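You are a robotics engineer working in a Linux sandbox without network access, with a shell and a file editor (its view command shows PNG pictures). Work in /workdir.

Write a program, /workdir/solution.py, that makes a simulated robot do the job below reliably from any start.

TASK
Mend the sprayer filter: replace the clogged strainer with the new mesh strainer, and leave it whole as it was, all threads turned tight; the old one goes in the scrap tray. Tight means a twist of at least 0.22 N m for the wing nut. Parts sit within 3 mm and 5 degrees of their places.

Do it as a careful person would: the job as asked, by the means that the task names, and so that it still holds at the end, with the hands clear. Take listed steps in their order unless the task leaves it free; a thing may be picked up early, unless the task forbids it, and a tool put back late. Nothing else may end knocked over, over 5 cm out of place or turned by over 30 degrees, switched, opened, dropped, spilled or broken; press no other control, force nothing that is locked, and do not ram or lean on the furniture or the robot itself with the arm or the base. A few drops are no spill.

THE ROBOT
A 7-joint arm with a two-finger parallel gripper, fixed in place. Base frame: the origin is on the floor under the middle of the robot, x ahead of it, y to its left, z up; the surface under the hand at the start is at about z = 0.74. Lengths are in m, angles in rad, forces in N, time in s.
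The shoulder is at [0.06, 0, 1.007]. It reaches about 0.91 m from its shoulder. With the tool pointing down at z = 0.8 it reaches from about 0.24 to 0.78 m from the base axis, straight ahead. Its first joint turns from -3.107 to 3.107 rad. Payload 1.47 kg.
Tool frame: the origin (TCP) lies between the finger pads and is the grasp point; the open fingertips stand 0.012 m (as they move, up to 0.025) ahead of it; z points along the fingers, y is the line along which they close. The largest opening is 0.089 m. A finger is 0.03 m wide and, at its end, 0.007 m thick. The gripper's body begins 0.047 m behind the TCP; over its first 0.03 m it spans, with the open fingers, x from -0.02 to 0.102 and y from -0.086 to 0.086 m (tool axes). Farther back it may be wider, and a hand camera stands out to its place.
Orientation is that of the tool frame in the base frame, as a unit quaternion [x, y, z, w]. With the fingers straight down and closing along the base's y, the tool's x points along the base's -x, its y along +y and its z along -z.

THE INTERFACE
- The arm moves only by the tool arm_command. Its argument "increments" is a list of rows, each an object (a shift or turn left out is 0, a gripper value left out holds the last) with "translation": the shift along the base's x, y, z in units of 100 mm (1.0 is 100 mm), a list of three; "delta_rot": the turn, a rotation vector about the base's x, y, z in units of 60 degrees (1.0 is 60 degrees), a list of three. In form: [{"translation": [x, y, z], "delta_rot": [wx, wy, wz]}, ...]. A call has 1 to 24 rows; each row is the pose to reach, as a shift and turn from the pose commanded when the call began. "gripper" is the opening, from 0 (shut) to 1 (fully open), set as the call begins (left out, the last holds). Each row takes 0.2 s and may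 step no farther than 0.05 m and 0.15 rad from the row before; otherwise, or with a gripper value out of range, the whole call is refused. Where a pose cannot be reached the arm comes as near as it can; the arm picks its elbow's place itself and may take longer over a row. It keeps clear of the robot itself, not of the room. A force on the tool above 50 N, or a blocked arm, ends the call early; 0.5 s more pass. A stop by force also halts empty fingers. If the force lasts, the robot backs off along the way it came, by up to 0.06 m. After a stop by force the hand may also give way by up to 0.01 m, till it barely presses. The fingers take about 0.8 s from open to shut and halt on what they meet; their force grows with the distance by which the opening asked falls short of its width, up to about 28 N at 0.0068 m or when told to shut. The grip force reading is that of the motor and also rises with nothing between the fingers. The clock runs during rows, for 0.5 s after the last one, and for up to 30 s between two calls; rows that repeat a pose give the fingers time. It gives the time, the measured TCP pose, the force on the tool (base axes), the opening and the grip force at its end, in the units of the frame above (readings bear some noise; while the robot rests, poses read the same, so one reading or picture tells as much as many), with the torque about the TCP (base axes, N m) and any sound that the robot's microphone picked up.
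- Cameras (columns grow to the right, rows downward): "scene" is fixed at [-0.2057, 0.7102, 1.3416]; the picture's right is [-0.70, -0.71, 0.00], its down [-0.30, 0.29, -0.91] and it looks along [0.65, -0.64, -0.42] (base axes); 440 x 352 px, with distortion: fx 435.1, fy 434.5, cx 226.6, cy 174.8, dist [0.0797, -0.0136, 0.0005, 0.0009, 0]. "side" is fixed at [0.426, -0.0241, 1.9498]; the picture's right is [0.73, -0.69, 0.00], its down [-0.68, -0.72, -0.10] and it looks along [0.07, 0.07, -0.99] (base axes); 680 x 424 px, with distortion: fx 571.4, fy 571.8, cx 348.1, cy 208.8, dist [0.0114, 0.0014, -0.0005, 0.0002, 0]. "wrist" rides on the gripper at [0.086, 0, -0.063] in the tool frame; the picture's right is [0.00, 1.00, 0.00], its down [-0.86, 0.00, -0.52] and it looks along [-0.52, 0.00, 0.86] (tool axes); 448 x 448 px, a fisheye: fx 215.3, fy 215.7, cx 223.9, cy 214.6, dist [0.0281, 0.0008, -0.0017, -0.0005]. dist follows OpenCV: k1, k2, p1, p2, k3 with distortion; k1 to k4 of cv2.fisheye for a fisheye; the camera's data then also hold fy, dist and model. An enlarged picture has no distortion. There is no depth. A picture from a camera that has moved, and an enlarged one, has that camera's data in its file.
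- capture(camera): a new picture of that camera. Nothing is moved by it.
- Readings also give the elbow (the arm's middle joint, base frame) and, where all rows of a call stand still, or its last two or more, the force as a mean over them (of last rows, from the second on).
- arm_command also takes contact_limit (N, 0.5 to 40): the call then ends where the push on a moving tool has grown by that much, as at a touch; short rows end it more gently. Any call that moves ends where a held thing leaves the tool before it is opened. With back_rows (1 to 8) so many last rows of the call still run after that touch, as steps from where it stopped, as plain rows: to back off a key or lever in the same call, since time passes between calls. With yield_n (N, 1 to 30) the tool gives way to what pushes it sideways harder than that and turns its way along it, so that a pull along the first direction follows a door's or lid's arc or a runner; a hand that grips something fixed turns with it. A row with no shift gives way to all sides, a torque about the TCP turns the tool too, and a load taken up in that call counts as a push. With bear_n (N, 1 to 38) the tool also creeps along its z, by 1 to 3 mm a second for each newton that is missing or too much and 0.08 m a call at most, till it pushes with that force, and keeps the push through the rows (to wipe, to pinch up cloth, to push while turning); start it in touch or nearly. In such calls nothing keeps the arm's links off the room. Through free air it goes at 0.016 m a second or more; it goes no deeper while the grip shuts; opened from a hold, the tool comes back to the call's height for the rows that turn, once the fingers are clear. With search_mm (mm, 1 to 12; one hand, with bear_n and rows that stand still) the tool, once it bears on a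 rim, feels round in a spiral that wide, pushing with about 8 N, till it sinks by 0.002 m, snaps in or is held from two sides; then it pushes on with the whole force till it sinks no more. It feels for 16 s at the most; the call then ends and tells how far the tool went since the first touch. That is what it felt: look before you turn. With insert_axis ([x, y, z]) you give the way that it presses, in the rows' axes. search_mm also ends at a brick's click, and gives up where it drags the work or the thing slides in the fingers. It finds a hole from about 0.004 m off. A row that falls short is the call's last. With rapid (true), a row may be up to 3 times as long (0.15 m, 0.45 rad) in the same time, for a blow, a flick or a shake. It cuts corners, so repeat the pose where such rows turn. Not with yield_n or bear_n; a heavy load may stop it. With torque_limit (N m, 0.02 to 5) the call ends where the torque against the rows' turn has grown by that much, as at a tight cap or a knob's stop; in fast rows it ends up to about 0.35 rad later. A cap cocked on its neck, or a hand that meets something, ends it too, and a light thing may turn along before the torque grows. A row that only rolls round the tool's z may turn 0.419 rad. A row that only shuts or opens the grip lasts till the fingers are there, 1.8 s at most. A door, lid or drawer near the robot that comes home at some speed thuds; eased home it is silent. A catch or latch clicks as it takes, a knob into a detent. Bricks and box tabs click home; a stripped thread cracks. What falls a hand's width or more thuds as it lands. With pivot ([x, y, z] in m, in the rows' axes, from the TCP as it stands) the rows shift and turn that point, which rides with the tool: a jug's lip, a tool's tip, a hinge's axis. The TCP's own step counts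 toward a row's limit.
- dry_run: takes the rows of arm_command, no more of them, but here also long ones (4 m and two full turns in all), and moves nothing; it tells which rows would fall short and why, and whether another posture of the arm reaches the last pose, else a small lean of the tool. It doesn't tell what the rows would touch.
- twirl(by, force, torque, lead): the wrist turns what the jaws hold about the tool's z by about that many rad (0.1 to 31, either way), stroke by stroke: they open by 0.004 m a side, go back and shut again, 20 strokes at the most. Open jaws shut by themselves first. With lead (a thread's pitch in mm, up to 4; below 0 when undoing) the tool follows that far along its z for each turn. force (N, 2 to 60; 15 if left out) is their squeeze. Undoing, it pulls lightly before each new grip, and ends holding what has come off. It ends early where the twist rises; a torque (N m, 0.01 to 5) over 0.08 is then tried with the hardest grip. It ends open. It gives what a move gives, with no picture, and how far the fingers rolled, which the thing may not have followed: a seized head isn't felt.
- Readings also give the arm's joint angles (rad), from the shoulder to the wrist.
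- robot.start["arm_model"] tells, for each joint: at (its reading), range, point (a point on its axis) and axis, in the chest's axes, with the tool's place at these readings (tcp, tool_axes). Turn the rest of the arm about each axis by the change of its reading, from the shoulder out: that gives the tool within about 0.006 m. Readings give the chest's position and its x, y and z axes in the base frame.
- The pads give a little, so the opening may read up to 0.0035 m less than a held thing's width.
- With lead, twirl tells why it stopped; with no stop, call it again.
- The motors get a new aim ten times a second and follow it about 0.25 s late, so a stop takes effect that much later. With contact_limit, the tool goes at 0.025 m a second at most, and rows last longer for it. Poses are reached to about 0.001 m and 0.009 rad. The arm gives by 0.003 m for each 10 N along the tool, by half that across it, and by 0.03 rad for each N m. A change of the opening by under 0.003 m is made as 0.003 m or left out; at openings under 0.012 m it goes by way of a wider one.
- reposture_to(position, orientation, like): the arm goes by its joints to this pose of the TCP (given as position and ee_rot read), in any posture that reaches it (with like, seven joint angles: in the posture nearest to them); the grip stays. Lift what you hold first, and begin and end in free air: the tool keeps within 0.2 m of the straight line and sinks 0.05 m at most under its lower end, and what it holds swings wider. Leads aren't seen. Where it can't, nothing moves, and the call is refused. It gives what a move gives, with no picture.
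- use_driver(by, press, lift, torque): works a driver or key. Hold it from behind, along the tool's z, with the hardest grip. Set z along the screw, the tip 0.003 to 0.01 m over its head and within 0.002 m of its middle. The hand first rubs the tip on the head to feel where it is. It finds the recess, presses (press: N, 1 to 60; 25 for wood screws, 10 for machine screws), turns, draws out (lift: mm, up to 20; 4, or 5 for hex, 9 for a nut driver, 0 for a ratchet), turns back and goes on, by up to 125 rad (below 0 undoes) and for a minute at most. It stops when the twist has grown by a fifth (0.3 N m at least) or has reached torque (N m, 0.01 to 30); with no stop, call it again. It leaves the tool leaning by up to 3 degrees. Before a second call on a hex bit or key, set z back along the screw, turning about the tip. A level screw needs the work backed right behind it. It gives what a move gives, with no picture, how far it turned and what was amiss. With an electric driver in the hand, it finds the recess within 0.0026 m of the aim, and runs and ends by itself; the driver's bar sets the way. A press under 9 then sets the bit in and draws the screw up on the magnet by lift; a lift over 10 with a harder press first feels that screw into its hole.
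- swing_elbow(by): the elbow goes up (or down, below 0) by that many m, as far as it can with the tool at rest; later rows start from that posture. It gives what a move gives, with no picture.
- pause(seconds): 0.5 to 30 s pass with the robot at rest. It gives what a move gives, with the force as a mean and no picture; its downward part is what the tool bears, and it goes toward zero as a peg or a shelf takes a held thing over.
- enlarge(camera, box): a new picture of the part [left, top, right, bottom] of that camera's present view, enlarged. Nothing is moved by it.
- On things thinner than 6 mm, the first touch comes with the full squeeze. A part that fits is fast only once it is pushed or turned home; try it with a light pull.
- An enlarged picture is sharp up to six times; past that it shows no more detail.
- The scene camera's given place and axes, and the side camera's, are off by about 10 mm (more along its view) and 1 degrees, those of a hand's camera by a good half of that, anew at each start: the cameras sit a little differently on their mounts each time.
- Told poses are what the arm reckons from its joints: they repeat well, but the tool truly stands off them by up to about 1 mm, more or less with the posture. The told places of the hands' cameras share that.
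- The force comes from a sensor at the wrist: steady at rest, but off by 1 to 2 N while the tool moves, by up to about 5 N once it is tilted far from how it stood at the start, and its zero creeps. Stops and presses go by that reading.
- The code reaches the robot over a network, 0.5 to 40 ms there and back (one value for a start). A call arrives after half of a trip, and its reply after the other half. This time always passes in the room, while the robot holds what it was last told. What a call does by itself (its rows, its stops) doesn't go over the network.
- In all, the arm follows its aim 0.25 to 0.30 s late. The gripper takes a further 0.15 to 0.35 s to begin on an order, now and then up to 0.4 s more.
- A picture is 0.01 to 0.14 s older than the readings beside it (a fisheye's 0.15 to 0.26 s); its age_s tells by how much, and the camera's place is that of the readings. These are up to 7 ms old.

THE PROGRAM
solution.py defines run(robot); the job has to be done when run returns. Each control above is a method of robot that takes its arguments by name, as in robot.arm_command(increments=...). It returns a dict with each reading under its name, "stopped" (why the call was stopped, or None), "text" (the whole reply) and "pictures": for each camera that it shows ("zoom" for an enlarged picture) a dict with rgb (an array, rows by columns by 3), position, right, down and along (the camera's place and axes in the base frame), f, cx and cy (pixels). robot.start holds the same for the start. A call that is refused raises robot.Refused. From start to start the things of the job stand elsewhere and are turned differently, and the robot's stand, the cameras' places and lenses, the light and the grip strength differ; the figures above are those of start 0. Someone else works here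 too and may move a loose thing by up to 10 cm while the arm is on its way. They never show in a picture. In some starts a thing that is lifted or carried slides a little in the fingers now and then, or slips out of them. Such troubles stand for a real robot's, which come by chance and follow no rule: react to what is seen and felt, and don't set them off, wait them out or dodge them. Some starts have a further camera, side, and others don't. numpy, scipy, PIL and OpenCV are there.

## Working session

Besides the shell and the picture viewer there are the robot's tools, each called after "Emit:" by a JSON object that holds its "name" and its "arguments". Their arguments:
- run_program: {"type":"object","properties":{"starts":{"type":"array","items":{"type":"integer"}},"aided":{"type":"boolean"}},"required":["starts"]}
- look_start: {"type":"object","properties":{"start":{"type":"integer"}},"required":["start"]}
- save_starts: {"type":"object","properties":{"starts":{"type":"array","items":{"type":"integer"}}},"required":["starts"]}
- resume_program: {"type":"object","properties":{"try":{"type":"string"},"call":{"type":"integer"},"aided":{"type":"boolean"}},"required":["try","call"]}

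Start 0 reads:
t: 0.0
position: [0.4091, 0.0939, 1.2066]
ee_rot: [0.0, 1.0, 0.0, 0.0]
force: [0.0, -0.1, 0.0]
torque: [0.01, 0.0, 0.0]
grip_width: 0.0888
grip_force: 0.1
joint angles: [1.562, -0.545, -0.815, 1.611, -0.41, 1.897, -2.454]
elbow: [0.097, -0.1221, 1.276]
chest position: [0.0, -0.0, 1.0069]
chest axes: [[1.0, 0.0, 0.0], [0.0, 1.0, 0.0], [0.0, 0.0, 1.0]]
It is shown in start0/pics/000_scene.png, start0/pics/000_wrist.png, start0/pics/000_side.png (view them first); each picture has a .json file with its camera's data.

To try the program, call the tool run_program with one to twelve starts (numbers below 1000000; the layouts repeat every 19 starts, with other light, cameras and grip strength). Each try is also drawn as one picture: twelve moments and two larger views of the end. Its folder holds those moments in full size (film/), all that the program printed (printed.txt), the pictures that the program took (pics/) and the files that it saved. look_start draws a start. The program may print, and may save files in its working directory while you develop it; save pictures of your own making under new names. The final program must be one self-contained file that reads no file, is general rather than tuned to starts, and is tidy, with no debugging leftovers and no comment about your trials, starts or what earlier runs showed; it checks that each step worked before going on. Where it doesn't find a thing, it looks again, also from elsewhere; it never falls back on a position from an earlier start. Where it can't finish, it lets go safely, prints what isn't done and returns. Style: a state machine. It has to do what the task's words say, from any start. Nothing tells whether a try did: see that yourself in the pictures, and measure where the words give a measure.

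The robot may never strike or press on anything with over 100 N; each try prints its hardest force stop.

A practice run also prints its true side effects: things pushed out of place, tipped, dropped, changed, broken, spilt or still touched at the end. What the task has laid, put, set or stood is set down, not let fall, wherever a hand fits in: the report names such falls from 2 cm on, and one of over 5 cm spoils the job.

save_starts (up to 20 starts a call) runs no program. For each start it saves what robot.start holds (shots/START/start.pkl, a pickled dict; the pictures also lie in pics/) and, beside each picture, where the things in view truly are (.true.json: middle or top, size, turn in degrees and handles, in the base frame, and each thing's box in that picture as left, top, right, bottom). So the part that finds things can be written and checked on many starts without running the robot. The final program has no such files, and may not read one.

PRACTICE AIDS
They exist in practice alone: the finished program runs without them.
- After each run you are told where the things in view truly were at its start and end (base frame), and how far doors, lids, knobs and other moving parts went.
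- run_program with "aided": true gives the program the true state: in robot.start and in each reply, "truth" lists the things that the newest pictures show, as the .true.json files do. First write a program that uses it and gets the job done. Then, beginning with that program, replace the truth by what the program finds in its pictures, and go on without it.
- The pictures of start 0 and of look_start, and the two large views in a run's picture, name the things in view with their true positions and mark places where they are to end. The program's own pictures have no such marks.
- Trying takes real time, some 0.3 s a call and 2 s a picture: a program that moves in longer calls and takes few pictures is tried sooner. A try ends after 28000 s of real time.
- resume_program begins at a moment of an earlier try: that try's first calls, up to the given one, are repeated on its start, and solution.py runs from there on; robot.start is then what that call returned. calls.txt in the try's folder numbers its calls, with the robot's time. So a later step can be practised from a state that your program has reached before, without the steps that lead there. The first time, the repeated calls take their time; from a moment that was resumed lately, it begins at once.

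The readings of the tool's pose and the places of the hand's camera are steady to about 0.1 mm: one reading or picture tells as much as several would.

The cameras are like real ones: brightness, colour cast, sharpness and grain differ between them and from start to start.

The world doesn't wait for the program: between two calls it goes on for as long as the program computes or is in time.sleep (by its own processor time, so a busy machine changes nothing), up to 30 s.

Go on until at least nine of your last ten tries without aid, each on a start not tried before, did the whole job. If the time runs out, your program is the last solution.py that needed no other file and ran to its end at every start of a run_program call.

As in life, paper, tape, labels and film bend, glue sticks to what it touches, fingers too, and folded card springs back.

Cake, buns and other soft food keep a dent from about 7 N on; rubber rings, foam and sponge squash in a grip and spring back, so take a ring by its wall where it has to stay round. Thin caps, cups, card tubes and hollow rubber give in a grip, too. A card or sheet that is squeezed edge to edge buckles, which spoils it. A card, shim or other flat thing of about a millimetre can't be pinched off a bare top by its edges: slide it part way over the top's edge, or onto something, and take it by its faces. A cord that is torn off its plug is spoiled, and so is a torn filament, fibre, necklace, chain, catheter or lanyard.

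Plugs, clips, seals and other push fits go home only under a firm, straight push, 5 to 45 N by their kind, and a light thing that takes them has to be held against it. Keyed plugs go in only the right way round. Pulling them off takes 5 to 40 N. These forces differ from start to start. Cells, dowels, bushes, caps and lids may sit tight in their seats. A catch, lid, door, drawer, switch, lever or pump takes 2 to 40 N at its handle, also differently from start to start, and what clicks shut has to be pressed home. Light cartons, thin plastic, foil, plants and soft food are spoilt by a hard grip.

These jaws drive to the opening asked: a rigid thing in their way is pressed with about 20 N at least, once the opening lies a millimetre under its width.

```bash
cd /workdir; ls -laR . | head -50; cat start0/pics/*.json; nproc; free -g; python3 -c "import cv2, scipy, numpy; print(cv2.__version__, scipy.__version__, numpy.__version__)"
```

```text
.:
total 16
drwxr-xr-x  4 agent agent 4096 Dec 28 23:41 .
drwxr-xr-x 22 root  root  4096 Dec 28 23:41 ..
drwxr-xr-x  2 agent agent 4096 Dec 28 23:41 pics
drwxr-xr-x  3 agent agent 4096 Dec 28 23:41 start0

./pics:
total 8
drwxr-xr-x 2 agent agent 4096 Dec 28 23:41 .
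drwxr-xr-x 4 agent agent 4096 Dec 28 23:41 ..

./start0:
total 12
drwxr-xr-x 3 agent agent 4096 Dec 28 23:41 .
drwxr-xr-x 4 agent agent 4096 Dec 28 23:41 ..
drwxr-xr-x 2 agent agent 4096 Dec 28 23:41 pics

./start0/pics:
total 872
drwxr-xr-x 2 agent agent   4096 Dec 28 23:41 .
drwxr-xr-x 3 agent agent   4096 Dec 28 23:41 ..
-rw-r--r-- 1 agent agent    278 Jan  1  1970 000_scene.json
-rw-r--r-- 1 agent agent 233457 Jan  1  1970 000_scene.png
-rw-r--r-- 1 agent agent    275 Jan  1  1970 000_side.json
-rw-r--r-- 1 agent agent 369695 Jan  1  1970 000_side.png
-rw-r--r-- 1 agent agent    271 Jan  1  1970 000_wrist.json
-rw-r--r-- 1 agent agent 262434 Jan  1  1970 000_wrist.png
{"position": [-0.2057, 0.7102, 1.3416], "right": [-0.6999, -0.7143, 0.0], "down": [-0.2988, 0.2927, -0.9083], "along": [0.6488, -0.6357, -0.4183], "f": 435.1, "cx": 226.6, "cy": 174.8, "fy": 434.5, "dist": [0.0797, -0.0136, 0.0005, 0.0009, 0], "model": "radial", "age_s": 0.026}{"position": [0.426, -0.0241, 1.9498], "right": [0.7264, -0.6873, 0.0], "down": [-0.6836, -0.7225, -0.103], "along": [0.0708, 0.0748, -0.9947], "f": 571.4, "cx": 348.1, "cy": 208.8, "fy": 571.8, "dist": [0.0114, 0.0014, -0.0005, 0.0002, 0], "model": "radial", "age_s": 0.021}{"position": [0.3233, 0.0946, 1.2691], "right": [0.0002, 1.0, 0.0016], "down": [0.8559, -0.001, 0.5171], "along": [0.5171, 0.0012, -0.8559], "f": 215.3, "cx": 223.9, "cy": 214.6, "fy": 215.7, "dist": [0.0281, 0.0008, -0.0017, -0.0005], "model": "fisheye", "age_s": 0.195}2
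               total        used        free      shared  buff/cache   available
Mem:               3           0           3           0           0           3
Swap:              0           0           0
4.12.0 1.16.1 2.3.5
```

View /workdir/start0/pics/000_scene.png

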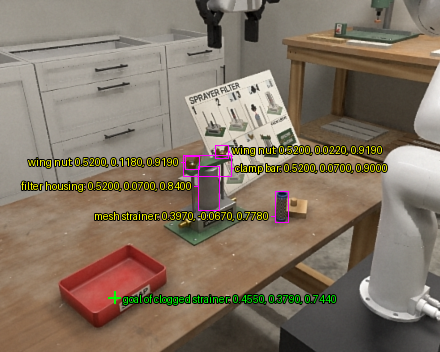

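View /workdir/start0/pics/000_wrist.png

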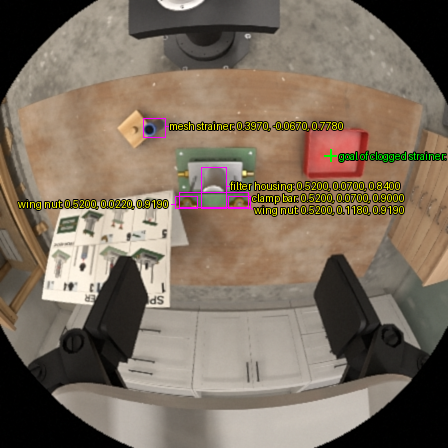

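View /workdir/start0/pics/000_side.png

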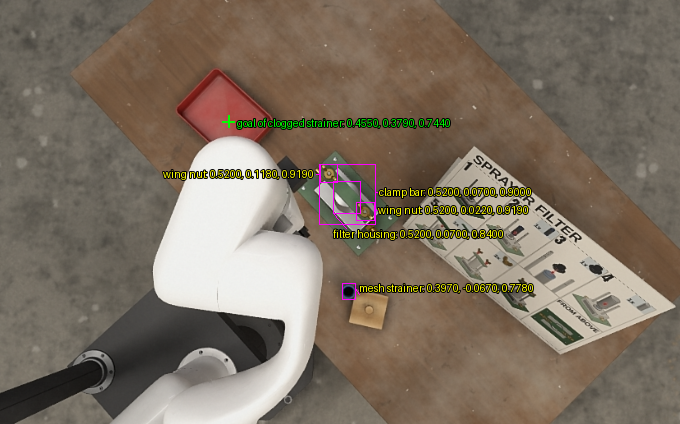

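Emit:
{"name": "save_starts", "arguments": {"starts": [0,1,2,3,4,5,6,7,8,9,10,11,12,13,14,15,16,17,18]}}

```text
shots/0: start.pkl, pics/000_scene.true.json, pics/000_wrist.true.json, pics/000_side.true.json
shots/1: start.pkl, pics/000_scene.true.json, pics/000_wrist.true.json, pics/000_side.true.json
shots/2: start.pkl, pics/000_scene.true.json, pics/000_wrist.true.json, pics/000_side.true.json
shots/3: start.pkl, pics/000_scene.true.json, pics/000_wrist.true.json, pics/000_side.true.json
shots/4: start.pkl, pics/000_scene.true.json, pics/000_wrist.true.json, pics/000_side.true.json
shots/5: start.pkl, pics/000_scene.true.json, pics/000_wrist.true.json, pics/000_side.true.json
shots/6: start.pkl, pics/000_scene.true.json, pics/000_wrist.true.json, pics/000_side.true.json
shots/7: start.pkl, pics/000_scene.true.json, pics/000_wrist.true.json, pics/000_side.true.json
shots/8: start.pkl, pics/000_scene.true.json, pics/000_wrist.true.json, pics/000_side.true.json
shots/9: start.pkl, pics/000_scene.true.json, pics/000_wrist.true.json, pics/000_side.true.json
shots/10: start.pkl, pics/000_scene.true.json, pics/000_wrist.true.json, pics/000_side.true.json
shots/11: start.pkl, pics/000_scene.true.json, pics/000_wrist.true.json, pics/000_side.true.json
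shots/12: start.pkl, pics/000_scene.true.json, pics/000_wrist.true.json, pics/000_side.true.json
shots/13: start.pkl, pics/000_scene.true.json, pics/000_wrist.true.json, pics/000_side.true.json
shots/14: start.pkl, pics/000_scene.true.json, pics/000_wrist.true.json, pics/000_side.true.json
shots/15: start.pkl, pics/000_scene.true.json, pics/000_wrist.true.json, pics/000_side.true.json
shots/16: start.pkl, pics/000_scene.true.json, pics/000_wrist.true.json, pics/000_side.true.json
shots/17: start.pkl, pics/000_scene.true.json, pics/000_wrist.true.json, pics/000_side.true.json
shots/18: start.pkl, pics/000_scene.true.json, pics/000_wrist.true.json, pics/000_side.true.json
```

```bash
cd /workdir; cat shots/0/pics/*.true.json; echo; python3 -c "
import pickle
d=pickle.load(open('shots/0/start.pkl','rb'))
for k,v in d.items():
    if k=='pictures':
        for c,p in v.items():
            print(c,{a:(b if a!='rgb' else b.shape) for a,b in p.items()})
    else: print(k,v)
"; ls shots/*/pics | head -40
```

```text
{"time_s": 0.0, "things": [{"name": "mesh strainer", "centre": [0.397, -0.067, 0.778], "size": [0.028, 0.028, 0.076], "yaw": -146.0, "tilt": 0, "foot_top_z": [0.74, 0.816], "box": [275, 191, 288, 222]}, {"name": "filter housing", "centre": [0.52, 0.07, 0.84], "size": [0.051, 0.051, 0.108], "yaw": -90.0, "tilt": 0, "foot_top_z": [0.786, 0.894], "box": [198, 166, 219, 210]}, {"name": "clamp bar", "centre": [0.52, 0.07, 0.9], "size": [0.128, 0.026, 0.012], "yaw": -90.0, "tilt": 0, "foot_top_z": [0.894, 0.906], "box": [183, 155, 231, 176]}, {"name": "wing nut", "centre": [0.52, 0.118, 0.919], "size": [0.041, 0.019, 0.026], "yaw": -90.0, "tilt": 0, "foot_top_z": [0.906, 0.931], "box": [185, 156, 199, 169]}, {"name": "wing nut", "centre": [0.52, 0.022, 0.919], "size": [0.041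, 0.019, 0.026], "yaw": -90.0, "tilt": 0, "foot_top_z": [0.906, 0.931], "box": [215, 145, 228, 158]}, {"name": "scrap tray", "top": [0.455, 0.379, 0.744], "size": [0.158, 0.118], "yaw": -85.0}]}{"time_s": 0.0, "things": [{"name": "mesh strainer", "centre": [0.397, -0.067, 0.778], "size": [0.028, 0.028, 0.076], "yaw": -146.0, "tilt": 0, "foot_top_z": [0.74, 0.816], "box": [342, 283, 355, 299]}, {"name": "filter housing", "centre": [0.52, 0.07, 0.84], "size": [0.051, 0.051, 0.108], "yaw": -90.0, "tilt": 0, "foot_top_z": [0.786, 0.894], "box": [333, 181, 360, 213]}, {"name": "clamp bar", "centre": [0.52, 0.07, 0.9], "size": [0.128, 0.026, 0.012], "yaw": -90.0, "tilt": 0, "foot_top_z": [0.894, 0.906], "box": [319, 164, 375, 224]}, {"name": "wing nut", "centre": [0.52, 0.118, 0.919], "size": [0.041, 0.019, 0.026], "yaw": -90.0, "tilt": 0, "foot_top_z": [0.906, 0.931], "box": [320, 164, 337, 182]}, {"name": "wing nut", "centre": [0.52, 0.022, 0.919], "size": [0.041, 0.019, 0.026], "yaw": -90.0, "tilt": 0, "foot_top_z": [0.906, 0.931], "box": [356, 202, 374, 220]}, {"name": "scrap tray", "top": [0.455, 0.379, 0.744], "size": [0.158, 0.118], "yaw": -85.0}]}{"time_s": 0.0, "things": [{"name": "mesh strainer", "centre": [0.397, -0.067, 0.778], "size": [0.028, 0.028, 0.076], "yaw": -146.0, "tilt": 0, "foot_top_z": [0.74, 0.816], "box": [143, 118, 165, 137]}, {"name": "filter housing", "centre": [0.52, 0.07, 0.84], "size": [0.051, 0.051, 0.108], "yaw": -90.0, "tilt": 0, "foot_top_z": [0.786, 0.894], "box": [201, 167, 226, 208]}, {"name": "clamp bar", "centre": [0.52, 0.07, 0.9], "size": [0.128, 0.026, 0.012], "yaw": -90.0, "tilt": 0, "foot_top_z": [0.894, 0.906], "box": [179, 192, 248, 207]}, {"name": "wing nut", "centre": [0.52, 0.118, 0.919], "size": [0.041, 0.019, 0.026], "yaw":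 -90.0, "tilt": 0, "foot_top_z": [0.906, 0.931], "box": [228, 196, 250, 208]}, {"name": "wing nut", "centre": [0.52, 0.022, 0.919], "size": [0.041, 0.019, 0.026], "yaw": -90.0, "tilt": 0, "foot_top_z": [0.906, 0.931], "box": [175, 196, 197, 208]}, {"name": "scrap tray", "top": [0.455, 0.379, 0.744], "size": [0.158, 0.118], "yaw": -85.0}]}
stopped None
text t: 0.0
position: [0.4091, 0.0939, 1.2066]
ee_rot: [0.0, 1.0, 0.0, 0.0]
force: [0.0, -0.1, 0.0]
torque: [0.01, 0.0, 0.0]
grip_width: 0.0888
grip_force: 0.1
joint angles: [1.562, -0.545, -0.815, 1.611, -0.41, 1.897, -2.454]
elbow: [0.097, -0.1221, 1.276]
chest position: [0.0, -0.0, 1.0069]
chest axes: [[1.0, 0.0, 0.0], [0.0, 1.0, 0.0], [0.0, 0.0, 1.0]]
t 0.0
position [0.4091, 0.0939, 1.2066]
ee_rot [0.0, 1.0, 0.0, 0.0]
force [0.0, -0.1, 0.0]
torque [0.01, 0.0, 0.0]
grip_width 0.0888
grip_force 0.1
joint angles [1.562, -0.545, -0.815, 1.611, -0.41, 1.897, -2.454]
elbow [0.097, -0.1221, 1.276]
chest position [0.0, -0.0, 1.0069]
chest axes [[1.0, 0.0, 0.0], [0.0, 1.0, 0.0], [0.0, 0.0, 1.0]]
scene {'position': array([-0.2057,  0.7102,  1.3416]), 'right': array([-0.6999, -0.7143,  0.    ]), 'down': array([-0.2988,  0.2927, -0.9083]), 'along': array([ 0.6488, -0.6357, -0.4183]), 'f': 435.1, 'cx': 226.6, 'cy': 174.8, 'fy': 434.5, 'dist': array([ 0.0797, -0.0136,  0.0005,  0.0009,  0.    ]), 'model': 'radial', 'age_s': 0.026, 'rgb': (352, 440, 3)}
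wrist {'position': array([0.3233, 0.0946, 1.2691]), 'right': array([2.0e-04, 1.0e+00, 1.6e-03]), 'down': array([ 0.8559, -0.001 ,  0.5171]), 'along': array([ 0.5171,  0.0012, -0.8559]), 'f': 215.3, 'cx': 223.9, 'cy': 214.6, 'fy': 215.7, 'dist': array([ 0.0281,  0.0008, -0.0017, -0.0005]), 'model': 'fisheye', 'age_s': 0.195, 'rgb': (448, 448, 3)}
side {'position': array([ 0.426 , -0.0241,  1.9498]), 'right': array([ 0.7264, -0.6873,  0.    ]), 'down': array([-0.6836, -0.7225, -0.103 ]), 'along': array([ 0.0708,  0.0748, -0.9947]), 'f': 571.4, 'cx': 348.1, 'cy': 208.8, 'fy': 571.8, 'dist': array([ 0.0114,  0.0014, -0.0005,  0.0002,  0.    ]), 'model': 'radial', 'age_s': 0.021, 'rgb': (424, 680, 3)}
arm_model {'at': [1.56224, -0.54524, -0.81542, 1.61111, -0.41015, 1.89717, -2.45463], 'range': [[-3.05433, 3.05433], [-2.02458, 2.05949], [-3.05433, 3.05433], [-0.05236, 3.15905], [-3.05433, 3.05433], [-1.65806, 3.10669], [-3.05433, 3.05433]], 'point': [[0.06, 0.0, 0.0], [0.06, 0.0, 0.0], [0.0587, -0.152, 0.2505], [0.0972, -0.1215, 0.2692], [0.35, 0.0458, 0.4464], [0.35, 0.0458, 0.4464], [0.4088, 0.0939, 0.3494]], 'axis': [[0.0, 0.0, 1.0], [-1.0, 0.0085, 0.0], [-0.0044, -0.5187, 0.855], [-0.6803, 0.6282, 0.3776], [0.7325, 0.6004, 0.3209], [-0.6339, 0.7734, -0.0001], [0.0003, 0.0001, -1.0]], 'slides': [False, False, False, False, False, False, False], 'tcp': [0.4089, 0.094, 0.1996], 'tool_axes': [[-1.0, 0.0004, -0.0003], [0.0004, 1.0, 0.0001], [0.0003, 0.0001, -1.0]]}
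shots/0/pics:
000_scene.json
000_scene.png
000_scene.true.json
000_side.json
000_side.png
000_side.true.json
000_wrist.json
000_wrist.png
000_wrist.true.json

shots/1/pics:
000_scene.json
000_scene.png
000_scene.true.json
000_side.json
000_side.png
000_side.true.json
000_wrist.json
000_wrist.png
000_wrist.true.json

shots/10/pics:
000_scene.json
000_scene.png
000_scene.true.json
000_side.json
000_side.png
000_side.true.json
000_wrist.json
000_wrist.png
000_wrist.true.json

shots/11/pics:
000_scene.json
000_scene.png
000_scene.true.json
000_side.json
000_side.png
000_side.true.json
```

```bash
cd /workdir; python3 -c "
import pickle, json, glob, numpy as np, cv2
ims=[];ws=[]
for s in range(19):
    d=pickle.load(open(f'shots/{s}/start.pkl','rb'))
    print(s,d['position'],d['ee_rot'],d['joint angles'],d['chest position'],{c:p['rgb'].shape for c,p in d['pictures'].items()})
    th={}
    for f in glob.glob(f'shots/{s}/pics/*.true.json'):
        for t in json.load(open(f))['things']:
            th[(t['name'],tuple(t.get('centre',t.get('top'))))]=t
    for k,t in sorted(th.items()): print('    ',k,t['size'],t['yaw'],t.get('foot_top_z'))
    ws.append(d['pictures']['wrist']['rgb'])
    ims.append(cv2.resize(d['pictures']['scene']['rgb'],(440,352)))
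ws.append(ws[0]*0); ims.append(ims[0]*0)
import os; os.makedirs('dev',exist_ok=True)
cv2.imwrite('dev/w.png',np.vstack([np.hstack(ws[i*5:i*5+5]) for i in range(4)])[:,:,::-1])
cv2.imwrite('dev/s.png',np.vstack([np.hstack(ims[i*5:i*5+5]) for i in range(4)])[:,:,::-1])
"
```

```text
0 [0.4091, 0.0939, 1.2066] [0.0, 1.0, 0.0, 0.0] [1.562, -0.545, -0.815, 1.611, -0.41, 1.897, -2.454] [0.0, -0.0, 1.0069] {'scene': (352, 440, 3), 'wrist': (448, 448, 3), 'side': (424, 680, 3)}
     ('clamp bar', (0.52, 0.07, 0.9)) [0.128, 0.026, 0.012] -90.0 [0.894, 0.906]
     ('filter housing', (0.52, 0.07, 0.84)) [0.051, 0.051, 0.108] -90.0 [0.786, 0.894]
     ('mesh strainer', (0.397, -0.067, 0.778)) [0.028, 0.028, 0.076] -146.0 [0.74, 0.816]
     ('scrap tray', (0.455, 0.379, 0.744)) [0.158, 0.118] -85.0 None
     ('wing nut', (0.52, 0.022, 0.919)) [0.041, 0.019, 0.026] -90.0 [0.906, 0.931]
     ('wing nut', (0.52, 0.118, 0.919)) [0.041, 0.019, 0.026] -90.0 [0.906, 0.931]
1 [0.0471, 0.4556, 1.1652] [0.0, 1.0, -0.001, 0.001] [1.588, -0.019, 0.012, 1.491, -0.002, 1.672, -1.541] [0.0, 0.0002, 1.0068] {'scene': (352, 440, 3), 'wrist': (448, 448, 3), 'side': (424, 680, 3)}
     ('clamp bar', (0.46, 0.488, 0.9)) [0.128, 0.026, 0.012] -45.0 [0.894, 0.906]
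     ('filter housing', (0.46, 0.488, 0.84)) [0.051, 0.051, 0.108] -45.0 [0.786, 0.894]
     ('mesh strainer', (0.547, 0.327, 0.778)) [0.028, 0.028, 0.076] 123.0 [0.74, 0.816]
     ('scrap tray', (0.208, 0.623, 0.744)) [0.158, 0.118] -80.0 None
     ('wing nut', (0.426, 0.522, 0.919)) [0.041, 0.019, 0.026] -45.0 [0.906, 0.931]
     ('wing nut', (0.493, 0.454, 0.919)) [0.041, 0.019, 0.026] -45.0 [0.906, 0.931]
2 [0.3286, -0.1757, 1.1991] [0.001, 1.0, 0.0, 0.001] [-0.637, -0.426, 0.038, 1.777, 0.017, 1.787, 2.545] [-0.0001, -0.0002, 1.0071] {'scene': (352, 440, 3), 'wrist': (448, 448, 3), 'side': (424, 680, 3)}
     ('clamp bar', (0.52, 0.02, 0.9)) [0.128, 0.026, 0.012] -90.0 [0.894, 0.906]
     ('filter housing', (0.52, 0.02, 0.84)) [0.051, 0.051, 0.108] -90.0 [0.786, 0.894]
     ('mesh strainer', (0.458, -0.134, 0.778)) [0.028, 0.028, 0.076] 65.0 [0.74, 0.816]
     ('scrap tray', (0.465, 0.253, 0.744)) [0.158, 0.118] -56.0 None
     ('wing nut', (0.52, -0.028, 0.919)) [0.041, 0.019, 0.026] -90.0 [0.906, 0.931]
     ('wing nut', (0.52, 0.068, 0.919)) [0.041, 0.019, 0.026] -90.0 [0.906, 0.931]
3 [0.3449, 0.4075, 1.1104] [0.0, 1.0, 0.0, 0.0] [0.925, 0.08, 0.038, 1.534, -0.003, 1.527, -2.178] [-0.0001, 0.0, 1.007] {'scene': (352, 440, 3), 'wrist': (448, 448, 3), 'side': (424, 680, 3)}
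     ('clamp bar', (0.52, 0.12, 0.9)) [0.128, 0.026, 0.012] -90.0 [0.894, 0.906]
     ('filter housing', (0.52, 0.12, 0.84)) [0.051, 0.051, 0.108] -90.0 [0.786, 0.894]
     ('mesh strainer', (0.531, -0.033, 0.778)) [0.028, 0.028, 0.076] 118.0 [0.74, 0.816]
     ('scrap tray', (0.554, 0.404, 0.744)) [0.158, 0.118] -50.0 None
     ('scrap tray', (0.554, 0.404, 0.76)) [0.17, 0.13, 0.04] -50.0 [0.74, 0.78]
     ('wing nut', (0.52, 0.072, 0.919)) [0.041, 0.019, 0.026] -90.0 [0.906, 0.931]
     ('wing nut', (0.52, 0.168, 0.919)) [0.041, 0.019, 0.026] -90.0 [0.906, 0.931]
4 [0.3434, 0.1059, 1.2162] [0.001, 1.0, 0.0, 0.0] [1.161, -0.546, -0.468, 1.73, -0.251, 1.899, -2.47] [-0.0002, 0.0002, 1.007] {'scene': (352, 440, 3), 'wrist': (448, 448, 3), 'side': (424, 680, 3)}
     ('clamp bar', (0.47, 0.12, 0.9)) [0.128, 0.026, 0.012] -90.0 [0.894, 0.906]
     ('filter housing', (0.47, 0.12, 0.84)) [0.051, 0.051, 0.108] -90.0 [0.786, 0.894]
     ('mesh strainer', (0.443, -0.03, 0.754)) [0.028, 0.028, 0.076] 2.0 [0.736, 0.771]
     ('scrap tray', (0.508, 0.409, 0.744)) [0.158, 0.118] -73.0 None
     ('wing nut', (0.47, 0.072, 0.919)) [0.041, 0.019, 0.026] -90.0 [0.906, 0.931]
     ('wing nut', (0.47, 0.168, 0.919)) [0.041, 0.019, 0.026] -90.0 [0.906, 0.931]
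5 [0.3875, -0.2183, 1.1569] [0.001, 1.0, 0.0, 0.0] [-0.702, -0.244, 0.094, 1.749, 0.023, 1.635, 2.534] [0.0, 0.0, 1.007] {'scene': (352, 440, 3), 'wrist': (448, 448, 3), 'side': (424, 680, 3)}
     ('clamp bar', (0.52, 0.02, 0.9)) [0.128, 0.026, 0.012] -90.0 [0.894, 0.906]
     ('filter housing', (0.52, 0.02, 0.84)) [0.051, 0.051, 0.108] -90.0 [0.786, 0.894]
     ('mesh strainer', (0.432, -0.174, 0.778)) [0.028, 0.028, 0.076] 53.0 [0.74, 0.816]
     ('peg block', (0.51, -0.25, 0.758)) [0.07, 0.07, 0.036] -82.0 [0.74, 0.776]
     ('scrap tray', (0.407, 0.269, 0.744)) [0.158, 0.118] -117.0 None
     ('wing nut', (0.52, -0.028, 0.919)) [0.041, 0.019, 0.026] -90.0 [0.906, 0.931]
     ('wing nut', (0.52, 0.068, 0.919)) [0.041, 0.019, 0.026] -90.0 [0.906, 0.931]
6 [-0.0055, 0.3769, 1.1953] [0.0, 1.0, 0.0, 0.0] [1.723, -0.232, 0.016, 1.623, 0.003, 1.751, -1.403] [0.0001, -0.0, 1.007] {'scene': (352, 440, 3), 'wrist': (448, 448, 3), 'side': (424, 680, 3)}
     ('clamp bar', (0.389, 0.488, 0.9)) [0.128, 0.026, 0.012] -45.0 [0.894, 0.906]
     ('filter housing', (0.389, 0.488, 0.84)) [0.051, 0.051, 0.108] -45.0 [0.786, 0.894]
     ('mesh strainer', (0.285, 0.45, 0.778)) [0.028, 0.028, 0.076] 75.0 [0.74, 0.816]
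     ('scrap tray', (0.152, 0.698, 0.744)) [0.158, 0.118] -65.0 None
     ('wing nut', (0.355, 0.522, 0.919)) [0.041, 0.019, 0.026] -45.0 [0.906, 0.931]
     ('wing nut', (0.423, 0.454, 0.919)) [0.041, 0.019, 0.026] -45.0 [0.906, 0.931]
7 [0.3968, -0.2234, 1.148] [0.0, 1.0, 0.0, 0.0] [-0.717, -0.216, 0.112, 1.747, 0.024, 1.611, 2.534] [-0.0001, 0.0, 1.0072] {'scene': (352, 440, 3), 'wrist': (448, 448, 3), 'side': (424, 680, 3)}
     ('clamp bar', (0.52, 0.07, 0.9)) [0.128, 0.026, 0.012] -90.0 [0.894, 0.906]
     ('filter housing', (0.52, 0.07, 0.84)) [0.051, 0.051, 0.108] -90.0 [0.786, 0.894]
     ('mesh strainer', (0.587, -0.263, 0.778)) [0.028, 0.028, 0.076] 5.0 [0.74, 0.816]
     ('peg block', (0.51, -0.2, 0.758)) [0.07, 0.07, 0.036] -82.0 [0.74, 0.776]
     ('scrap tray', (0.589, 0.343, 0.744)) [0.158, 0.118] -85.0 None
     ('wing nut', (0.52, 0.022, 0.919)) [0.041, 0.019, 0.026] -90.0 [0.906, 0.931]
     ('wing nut', (0.52, 0.118, 0.919)) [0.041, 0.019, 0.026] -90.0 [0.906, 0.931]
8 [0.3959, -0.2421, 1.1891] [0.002, 1.0, 0.001, 0.001] [-0.648, -0.136, 0.019, 1.546, 0.005, 1.731, 2.517] [0.0001, 0.0001, 1.007] {'scene': (352, 440, 3), 'wrist': (448, 448, 3), 'side': (424, 680, 3)}
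     ('clamp bar', (0.52, 0.07, 0.9)) [0.128, 0.026, 0.012] -90.0 [0.894, 0.906]
     ('filter housing', (0.52, 0.07, 0.84)) [0.051, 0.051, 0.108] -90.0 [0.786, 0.894]
     ('mesh strainer', (0.459, -0.068, 0.778)) [0.028, 0.028, 0.076] 145.0 [0.74, 0.816]
     ('scrap tray', (0.628, 0.371, 0.744)) [0.158, 0.118] -107.0 None
     ('wing nut', (0.52, 0.022, 0.919)) [0.041, 0.019, 0.026] -90.0 [0.906, 0.931]
     ('wing nut', (0.52, 0.118, 0.919)) [0.041, 0.019, 0.026] -90.0 [0.906, 0.931]
9 [0.4693, 0.2542, 1.1691] [0.001, 1.0, 0.0, 0.0] [0.396, 0.084, 0.173, 1.36, -0.014, 1.7, -2.574] [0.0, 0.0002, 1.0068] {'scene': (352, 440, 3), 'wrist': (448, 448, 3), 'side': (424, 680, 3)}
     ('clamp bar', (0.57, 0.07, 0.9)) [0.128, 0.026, 0.012] -90.0 [0.894, 0.906]
     ('filter housing', (0.57, 0.07, 0.84)) [0.051, 0.051, 0.108] -90.0 [0.786, 0.894]
     ('mesh strainer', (0.653, 0.039, 0.778)) [0.028, 0.028, 0.076] -179.0 [0.74, 0.816]
     ('scrap tray', (0.483, 0.307, 0.744)) [0.158, 0.118] -67.0 None
     ('scrap tray', (0.483, 0.307, 0.76)) [0.17, 0.13, 0.04] -67.0 [0.74, 0.78]
     ('wing nut', (0.57, 0.022, 0.919)) [0.041, 0.019, 0.026] -90.0 [0.906, 0.931]
     ('wing nut', (0.57, 0.118, 0.919)) [0.041, 0.019, 0.026] -90.0 [0.906, 0.931]
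10 [0.3868, 0.0585, 1.1297] [-0.001, 1.0, 0.0, 0.0] [1.23, -0.681, -0.667, 1.993, -0.405, 1.703, -2.519] [-0.0, -0.0, 1.0069] {'scene': (352, 440, 3), 'wrist': (448, 448, 3), 'side': (424, 680, 3)}
     ('clamp bar', (0.46, 0.488, 0.9)) [0.128, 0.026, 0.012] -45.0 [0.894, 0.906]
     ('filter housing', (0.46, 0.488, 0.84)) [0.051, 0.051, 0.108] -45.0 [0.786, 0.894]
     ('mesh strainer', (0.589, 0.367, 0.778)) [0.028, 0.028, 0.076] 90.0 [0.74, 0.816]
     ('scrap tray', (0.261, 0.6, 0.744)) [0.158, 0.118] -67.0 None
     ('wing nut', (0.426, 0.522, 0.919)) [0.041, 0.019, 0.026] -45.0 [0.906, 0.931]
     ('wing nut', (0.493, 0.454, 0.919)) [0.041, 0.019, 0.026] -45.0 [0.906, 0.931]
11 [0.3121, 0.3417, 1.175] [0.001, 1.0, -0.001, -0.001] [0.92, -0.115, 0.014, 1.567, 0.002, 1.693, -2.206] [0.0001, -0.0001, 1.007] {'scene': (352, 440, 3), 'wrist': (448, 448, 3), 'side': (424, 680, 3)}
     ('clamp bar', (0.47, 0.17, 0.9)) [0.128, 0.026, 0.012] -90.0 [0.894, 0.906]
     ('filter housing', (0.47, 0.17, 0.84)) [0.051, 0.051, 0.108] -90.0 [0.786, 0.894]
     ('mesh strainer', (0.481, 0.007, 0.778)) [0.028, 0.028, 0.076] 179.0 [0.74, 0.816]
     ('scrap tray', (0.433, 0.5, 0.744)) [0.158, 0.118] -114.0 None
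     ('wing nut', (0.47, 0.122, 0.919)) [0.041, 0.019, 0.026] -90.0 [0.906, 0.931]
     ('wing nut', (0.47, 0.218, 0.919)) [0.041, 0.019, 0.026] -90.0 [0.906, 0.931]
12 [0.3699, 0.2189, 1.1125] [0.0, 1.0, 0.0, -0.001] [0.969, -0.337, -0.283, 1.948, -0.093, 1.52, -2.436] [-0.0, -0.0001, 1.007] {'scene': (352, 440, 3), 'wrist': (448, 448, 3), 'side': (424, 680, 3)}
     ('clamp bar', (0.389, 0.417, 0.9)) [0.128, 0.026, 0.012] -45.0 [0.894, 0.906]
     ('filter housing', (0.389, 0.417, 0.84)) [0.051, 0.051, 0.108] -45.0 [0.786, 0.894]
     ('mesh strainer', (0.659, 0.175, 0.778)) [0.028, 0.028, 0.076] 136.0 [0.74, 0.816]
     ('peg block', (0.573, 0.219, 0.758)) [0.07, 0.07, 0.036] -37.0 [0.74, 0.776]
     ('scrap tray', (0.15, 0.557, 0.744)) [0.158, 0.118] -11.0 None
     ('wing nut', (0.355, 0.451, 0.919)) [0.041, 0.019, 0.026] -45.0 [0.906, 0.931]
     ('wing nut', (0.423, 0.383, 0.919)) [0.041, 0.019, 0.026] -45.0 [0.906, 0.931]
13 [0.0662, 0.4425, 1.1566] [0.0, 1.0, -0.001, -0.001] [1.55, -0.075, 0.005, 1.58, 0.002, 1.639, -1.585] [0.0, -0.0, 1.0069] {'scene': (352, 440, 3), 'wrist': (448, 448, 3), 'side': (424, 680, 3)}
     ('clamp bar', (0.354, 0.523, 0.9)) [0.128, 0.026, 0.012] -45.0 [0.894, 0.906]
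     ('filter housing', (0.354, 0.523, 0.84)) [0.051, 0.051, 0.108] -45.0 [0.786, 0.894]
     ('mesh strainer', (0.367, 0.39, 0.778)) [0.028, 0.028, 0.076] 10.0 [0.74, 0.816]
     ('scrap tray', (0.121, 0.612, 0.744)) [0.158, 0.118] -18.0 None
     ('scrap tray', (0.121, 0.612, 0.76)) [0.17, 0.13, 0.04] -18.0 [0.74, 0.78]
     ('wing nut', (0.32, 0.557, 0.919)) [0.041, 0.019, 0.026] -45.0 [0.906, 0.931]
     ('wing nut', (0.387, 0.489, 0.919)) [0.041, 0.019, 0.026] -45.0 [0.906, 0.931]
14 [0.3616, 0.1497, 1.1603] [0.001, 1.0, -0.001, -0.001] [1.204, -0.508, -0.501, 1.883, -0.239, 1.71, -2.414] [-0.0, -0.0001, 1.007] {'scene': (352, 440, 3), 'wrist': (448, 448, 3), 'side': (424, 680, 3)}
     ('clamp bar', (0.52, 0.07, 0.9)) [0.128, 0.026, 0.012] -90.0 [0.894, 0.906]
     ('filter housing', (0.52, 0.07, 0.84)) [0.051, 0.051, 0.108] -90.0 [0.786, 0.894]
     ('mesh strainer', (0.439, -0.17, 0.778)) [0.028, 0.028, 0.076] -153.0 [0.74, 0.816]
     ('scrap tray', (0.612, 0.338, 0.744)) [0.158, 0.118] -68.0 None
     ('wing nut', (0.52, 0.022, 0.919)) [0.041, 0.019, 0.026] -90.0 [0.906, 0.931]
     ('wing nut', (0.52, 0.118, 0.919)) [0.041, 0.019, 0.026] -90.0 [0.906, 0.931]
15 [0.3385, 0.3155, 1.1676] [0.0, 1.0, 0.0, 0.0] [0.829, -0.14, 0.016, 1.614, 0.002, 1.667, -2.295] [-0.0001, -0.0, 1.007] {'scene': (352, 440, 3), 'wrist': (448, 448, 3), 'side': (424, 680, 3)}
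     ('clamp bar', (0.52, 0.12, 0.9)) [0.128, 0.026, 0.012] -90.0 [0.894, 0.906]
     ('filter housing', (0.52, 0.12, 0.84)) [0.051, 0.051, 0.108] -90.0 [0.786, 0.894]
     ('mesh strainer', (0.441, -0.128, 0.778)) [0.028, 0.028, 0.076] 132.0 [0.74, 0.816]
     ('scrap tray', (0.521, 0.44, 0.744)) [0.158, 0.118] -91.0 None
     ('wing nut', (0.52, 0.072, 0.919)) [0.041, 0.019, 0.026] -90.0 [0.906, 0.931]
     ('wing nut', (0.52, 0.168, 0.919)) [0.041, 0.019, 0.026] -90.0 [0.906, 0.931]
16 [-0.0206, 0.3913, 1.2155] [-0.001, 1.0, 0.0, 0.0] [1.756, -0.145, 0.016, 1.471, 0.002, 1.815, -1.372] [-0.0002, 0.0, 1.007] {'scene': (352, 440, 3), 'wrist': (448, 448, 3), 'side': (424, 680, 3)}
     ('clamp bar', (0.318, 0.559, 0.9)) [0.128, 0.026, 0.012] -45.0 [0.894, 0.906]
     ('filter housing', (0.318, 0.559, 0.84)) [0.051, 0.051, 0.108] -45.0 [0.786, 0.894]
     ('mesh strainer', (0.573, 0.311, 0.778)) [0.028, 0.028, 0.076] 68.0 [0.74, 0.816]
     ('scrap tray', (0.092, 0.766, 0.744)) [0.158, 0.118] -56.0 None
     ('wing nut', (0.284, 0.593, 0.919)) [0.041, 0.019, 0.026] -45.0 [0.906, 0.931]
     ('wing nut', (0.352, 0.525, 0.919)) [0.041, 0.019, 0.026] -45.0 [0.906, 0.931]
17 [0.3762, -0.111, 1.2132] [0.002, 1.0, 0.0, 0.0] [-1.763, -0.698, 0.757, 1.637, 0.508, 1.998, 2.236] [-0.0001, 0.0, 1.0069] {'scene': (352, 440, 3), 'wrist': (448, 448, 3), 'side': (424, 680, 3)}
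     ('clamp bar', (0.47, 0.02, 0.9)) [0.128, 0.026, 0.012] -90.0 [0.894, 0.906]
     ('filter housing', (0.47, 0.02, 0.84)) [0.051, 0.051, 0.108] -90.0 [0.786, 0.894]
     ('mesh strainer', (0.55, -0.117, 0.778)) [0.028, 0.028, 0.076] -140.0 [0.74, 0.816]
     ('scrap tray', (0.565, 0.264, 0.744)) [0.158, 0.118] -74.0 None
     ('wing nut', (0.47, -0.028, 0.919)) [0.041, 0.019, 0.026] -90.0 [0.906, 0.931]
     ('wing nut', (0.47, 0.068, 0.919)) [0.041, 0.019, 0.026] -90.0 [0.906, 0.931]
18 [0.4076, -0.1548, 1.1252] [0.0, 1.0, 0.0, 0.0] [-0.513, -0.311, 0.075, 1.904, 0.023, 1.55, 2.7] [-0.0, -0.0, 1.0069] {'scene': (352, 440, 3), 'wrist': (448, 448, 3), 'side': (424, 680, 3)}
     ('clamp bar', (0.52, 0.02, 0.9)) [0.128, 0.026, 0.012] -90.0 [0.894, 0.906]
     ('filter housing', (0.52, 0.02, 0.84)) [0.051, 0.051, 0.108] -90.0 [0.786, 0.894]
     ('mesh strainer', (0.562, -0.143, 0.778)) [0.028, 0.028, 0.076] 8.0 [0.74, 0.816]
     ('peg block', (0.51, -0.25, 0.758)) [0.07, 0.07, 0.036] -82.0 [0.74, 0.776]
     ('scrap tray', (0.507, 0.348, 0.744)) [0.158, 0.118] -105.0 None
     ('wing nut', (0.52, -0.028, 0.919)) [0.041, 0.019, 0.026] -90.0 [0.906, 0.931]
     ('wing nut', (0.52, 0.068, 0.919)) [0.041, 0.019, 0.026] -90.0 [0.906, 0.931]
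```

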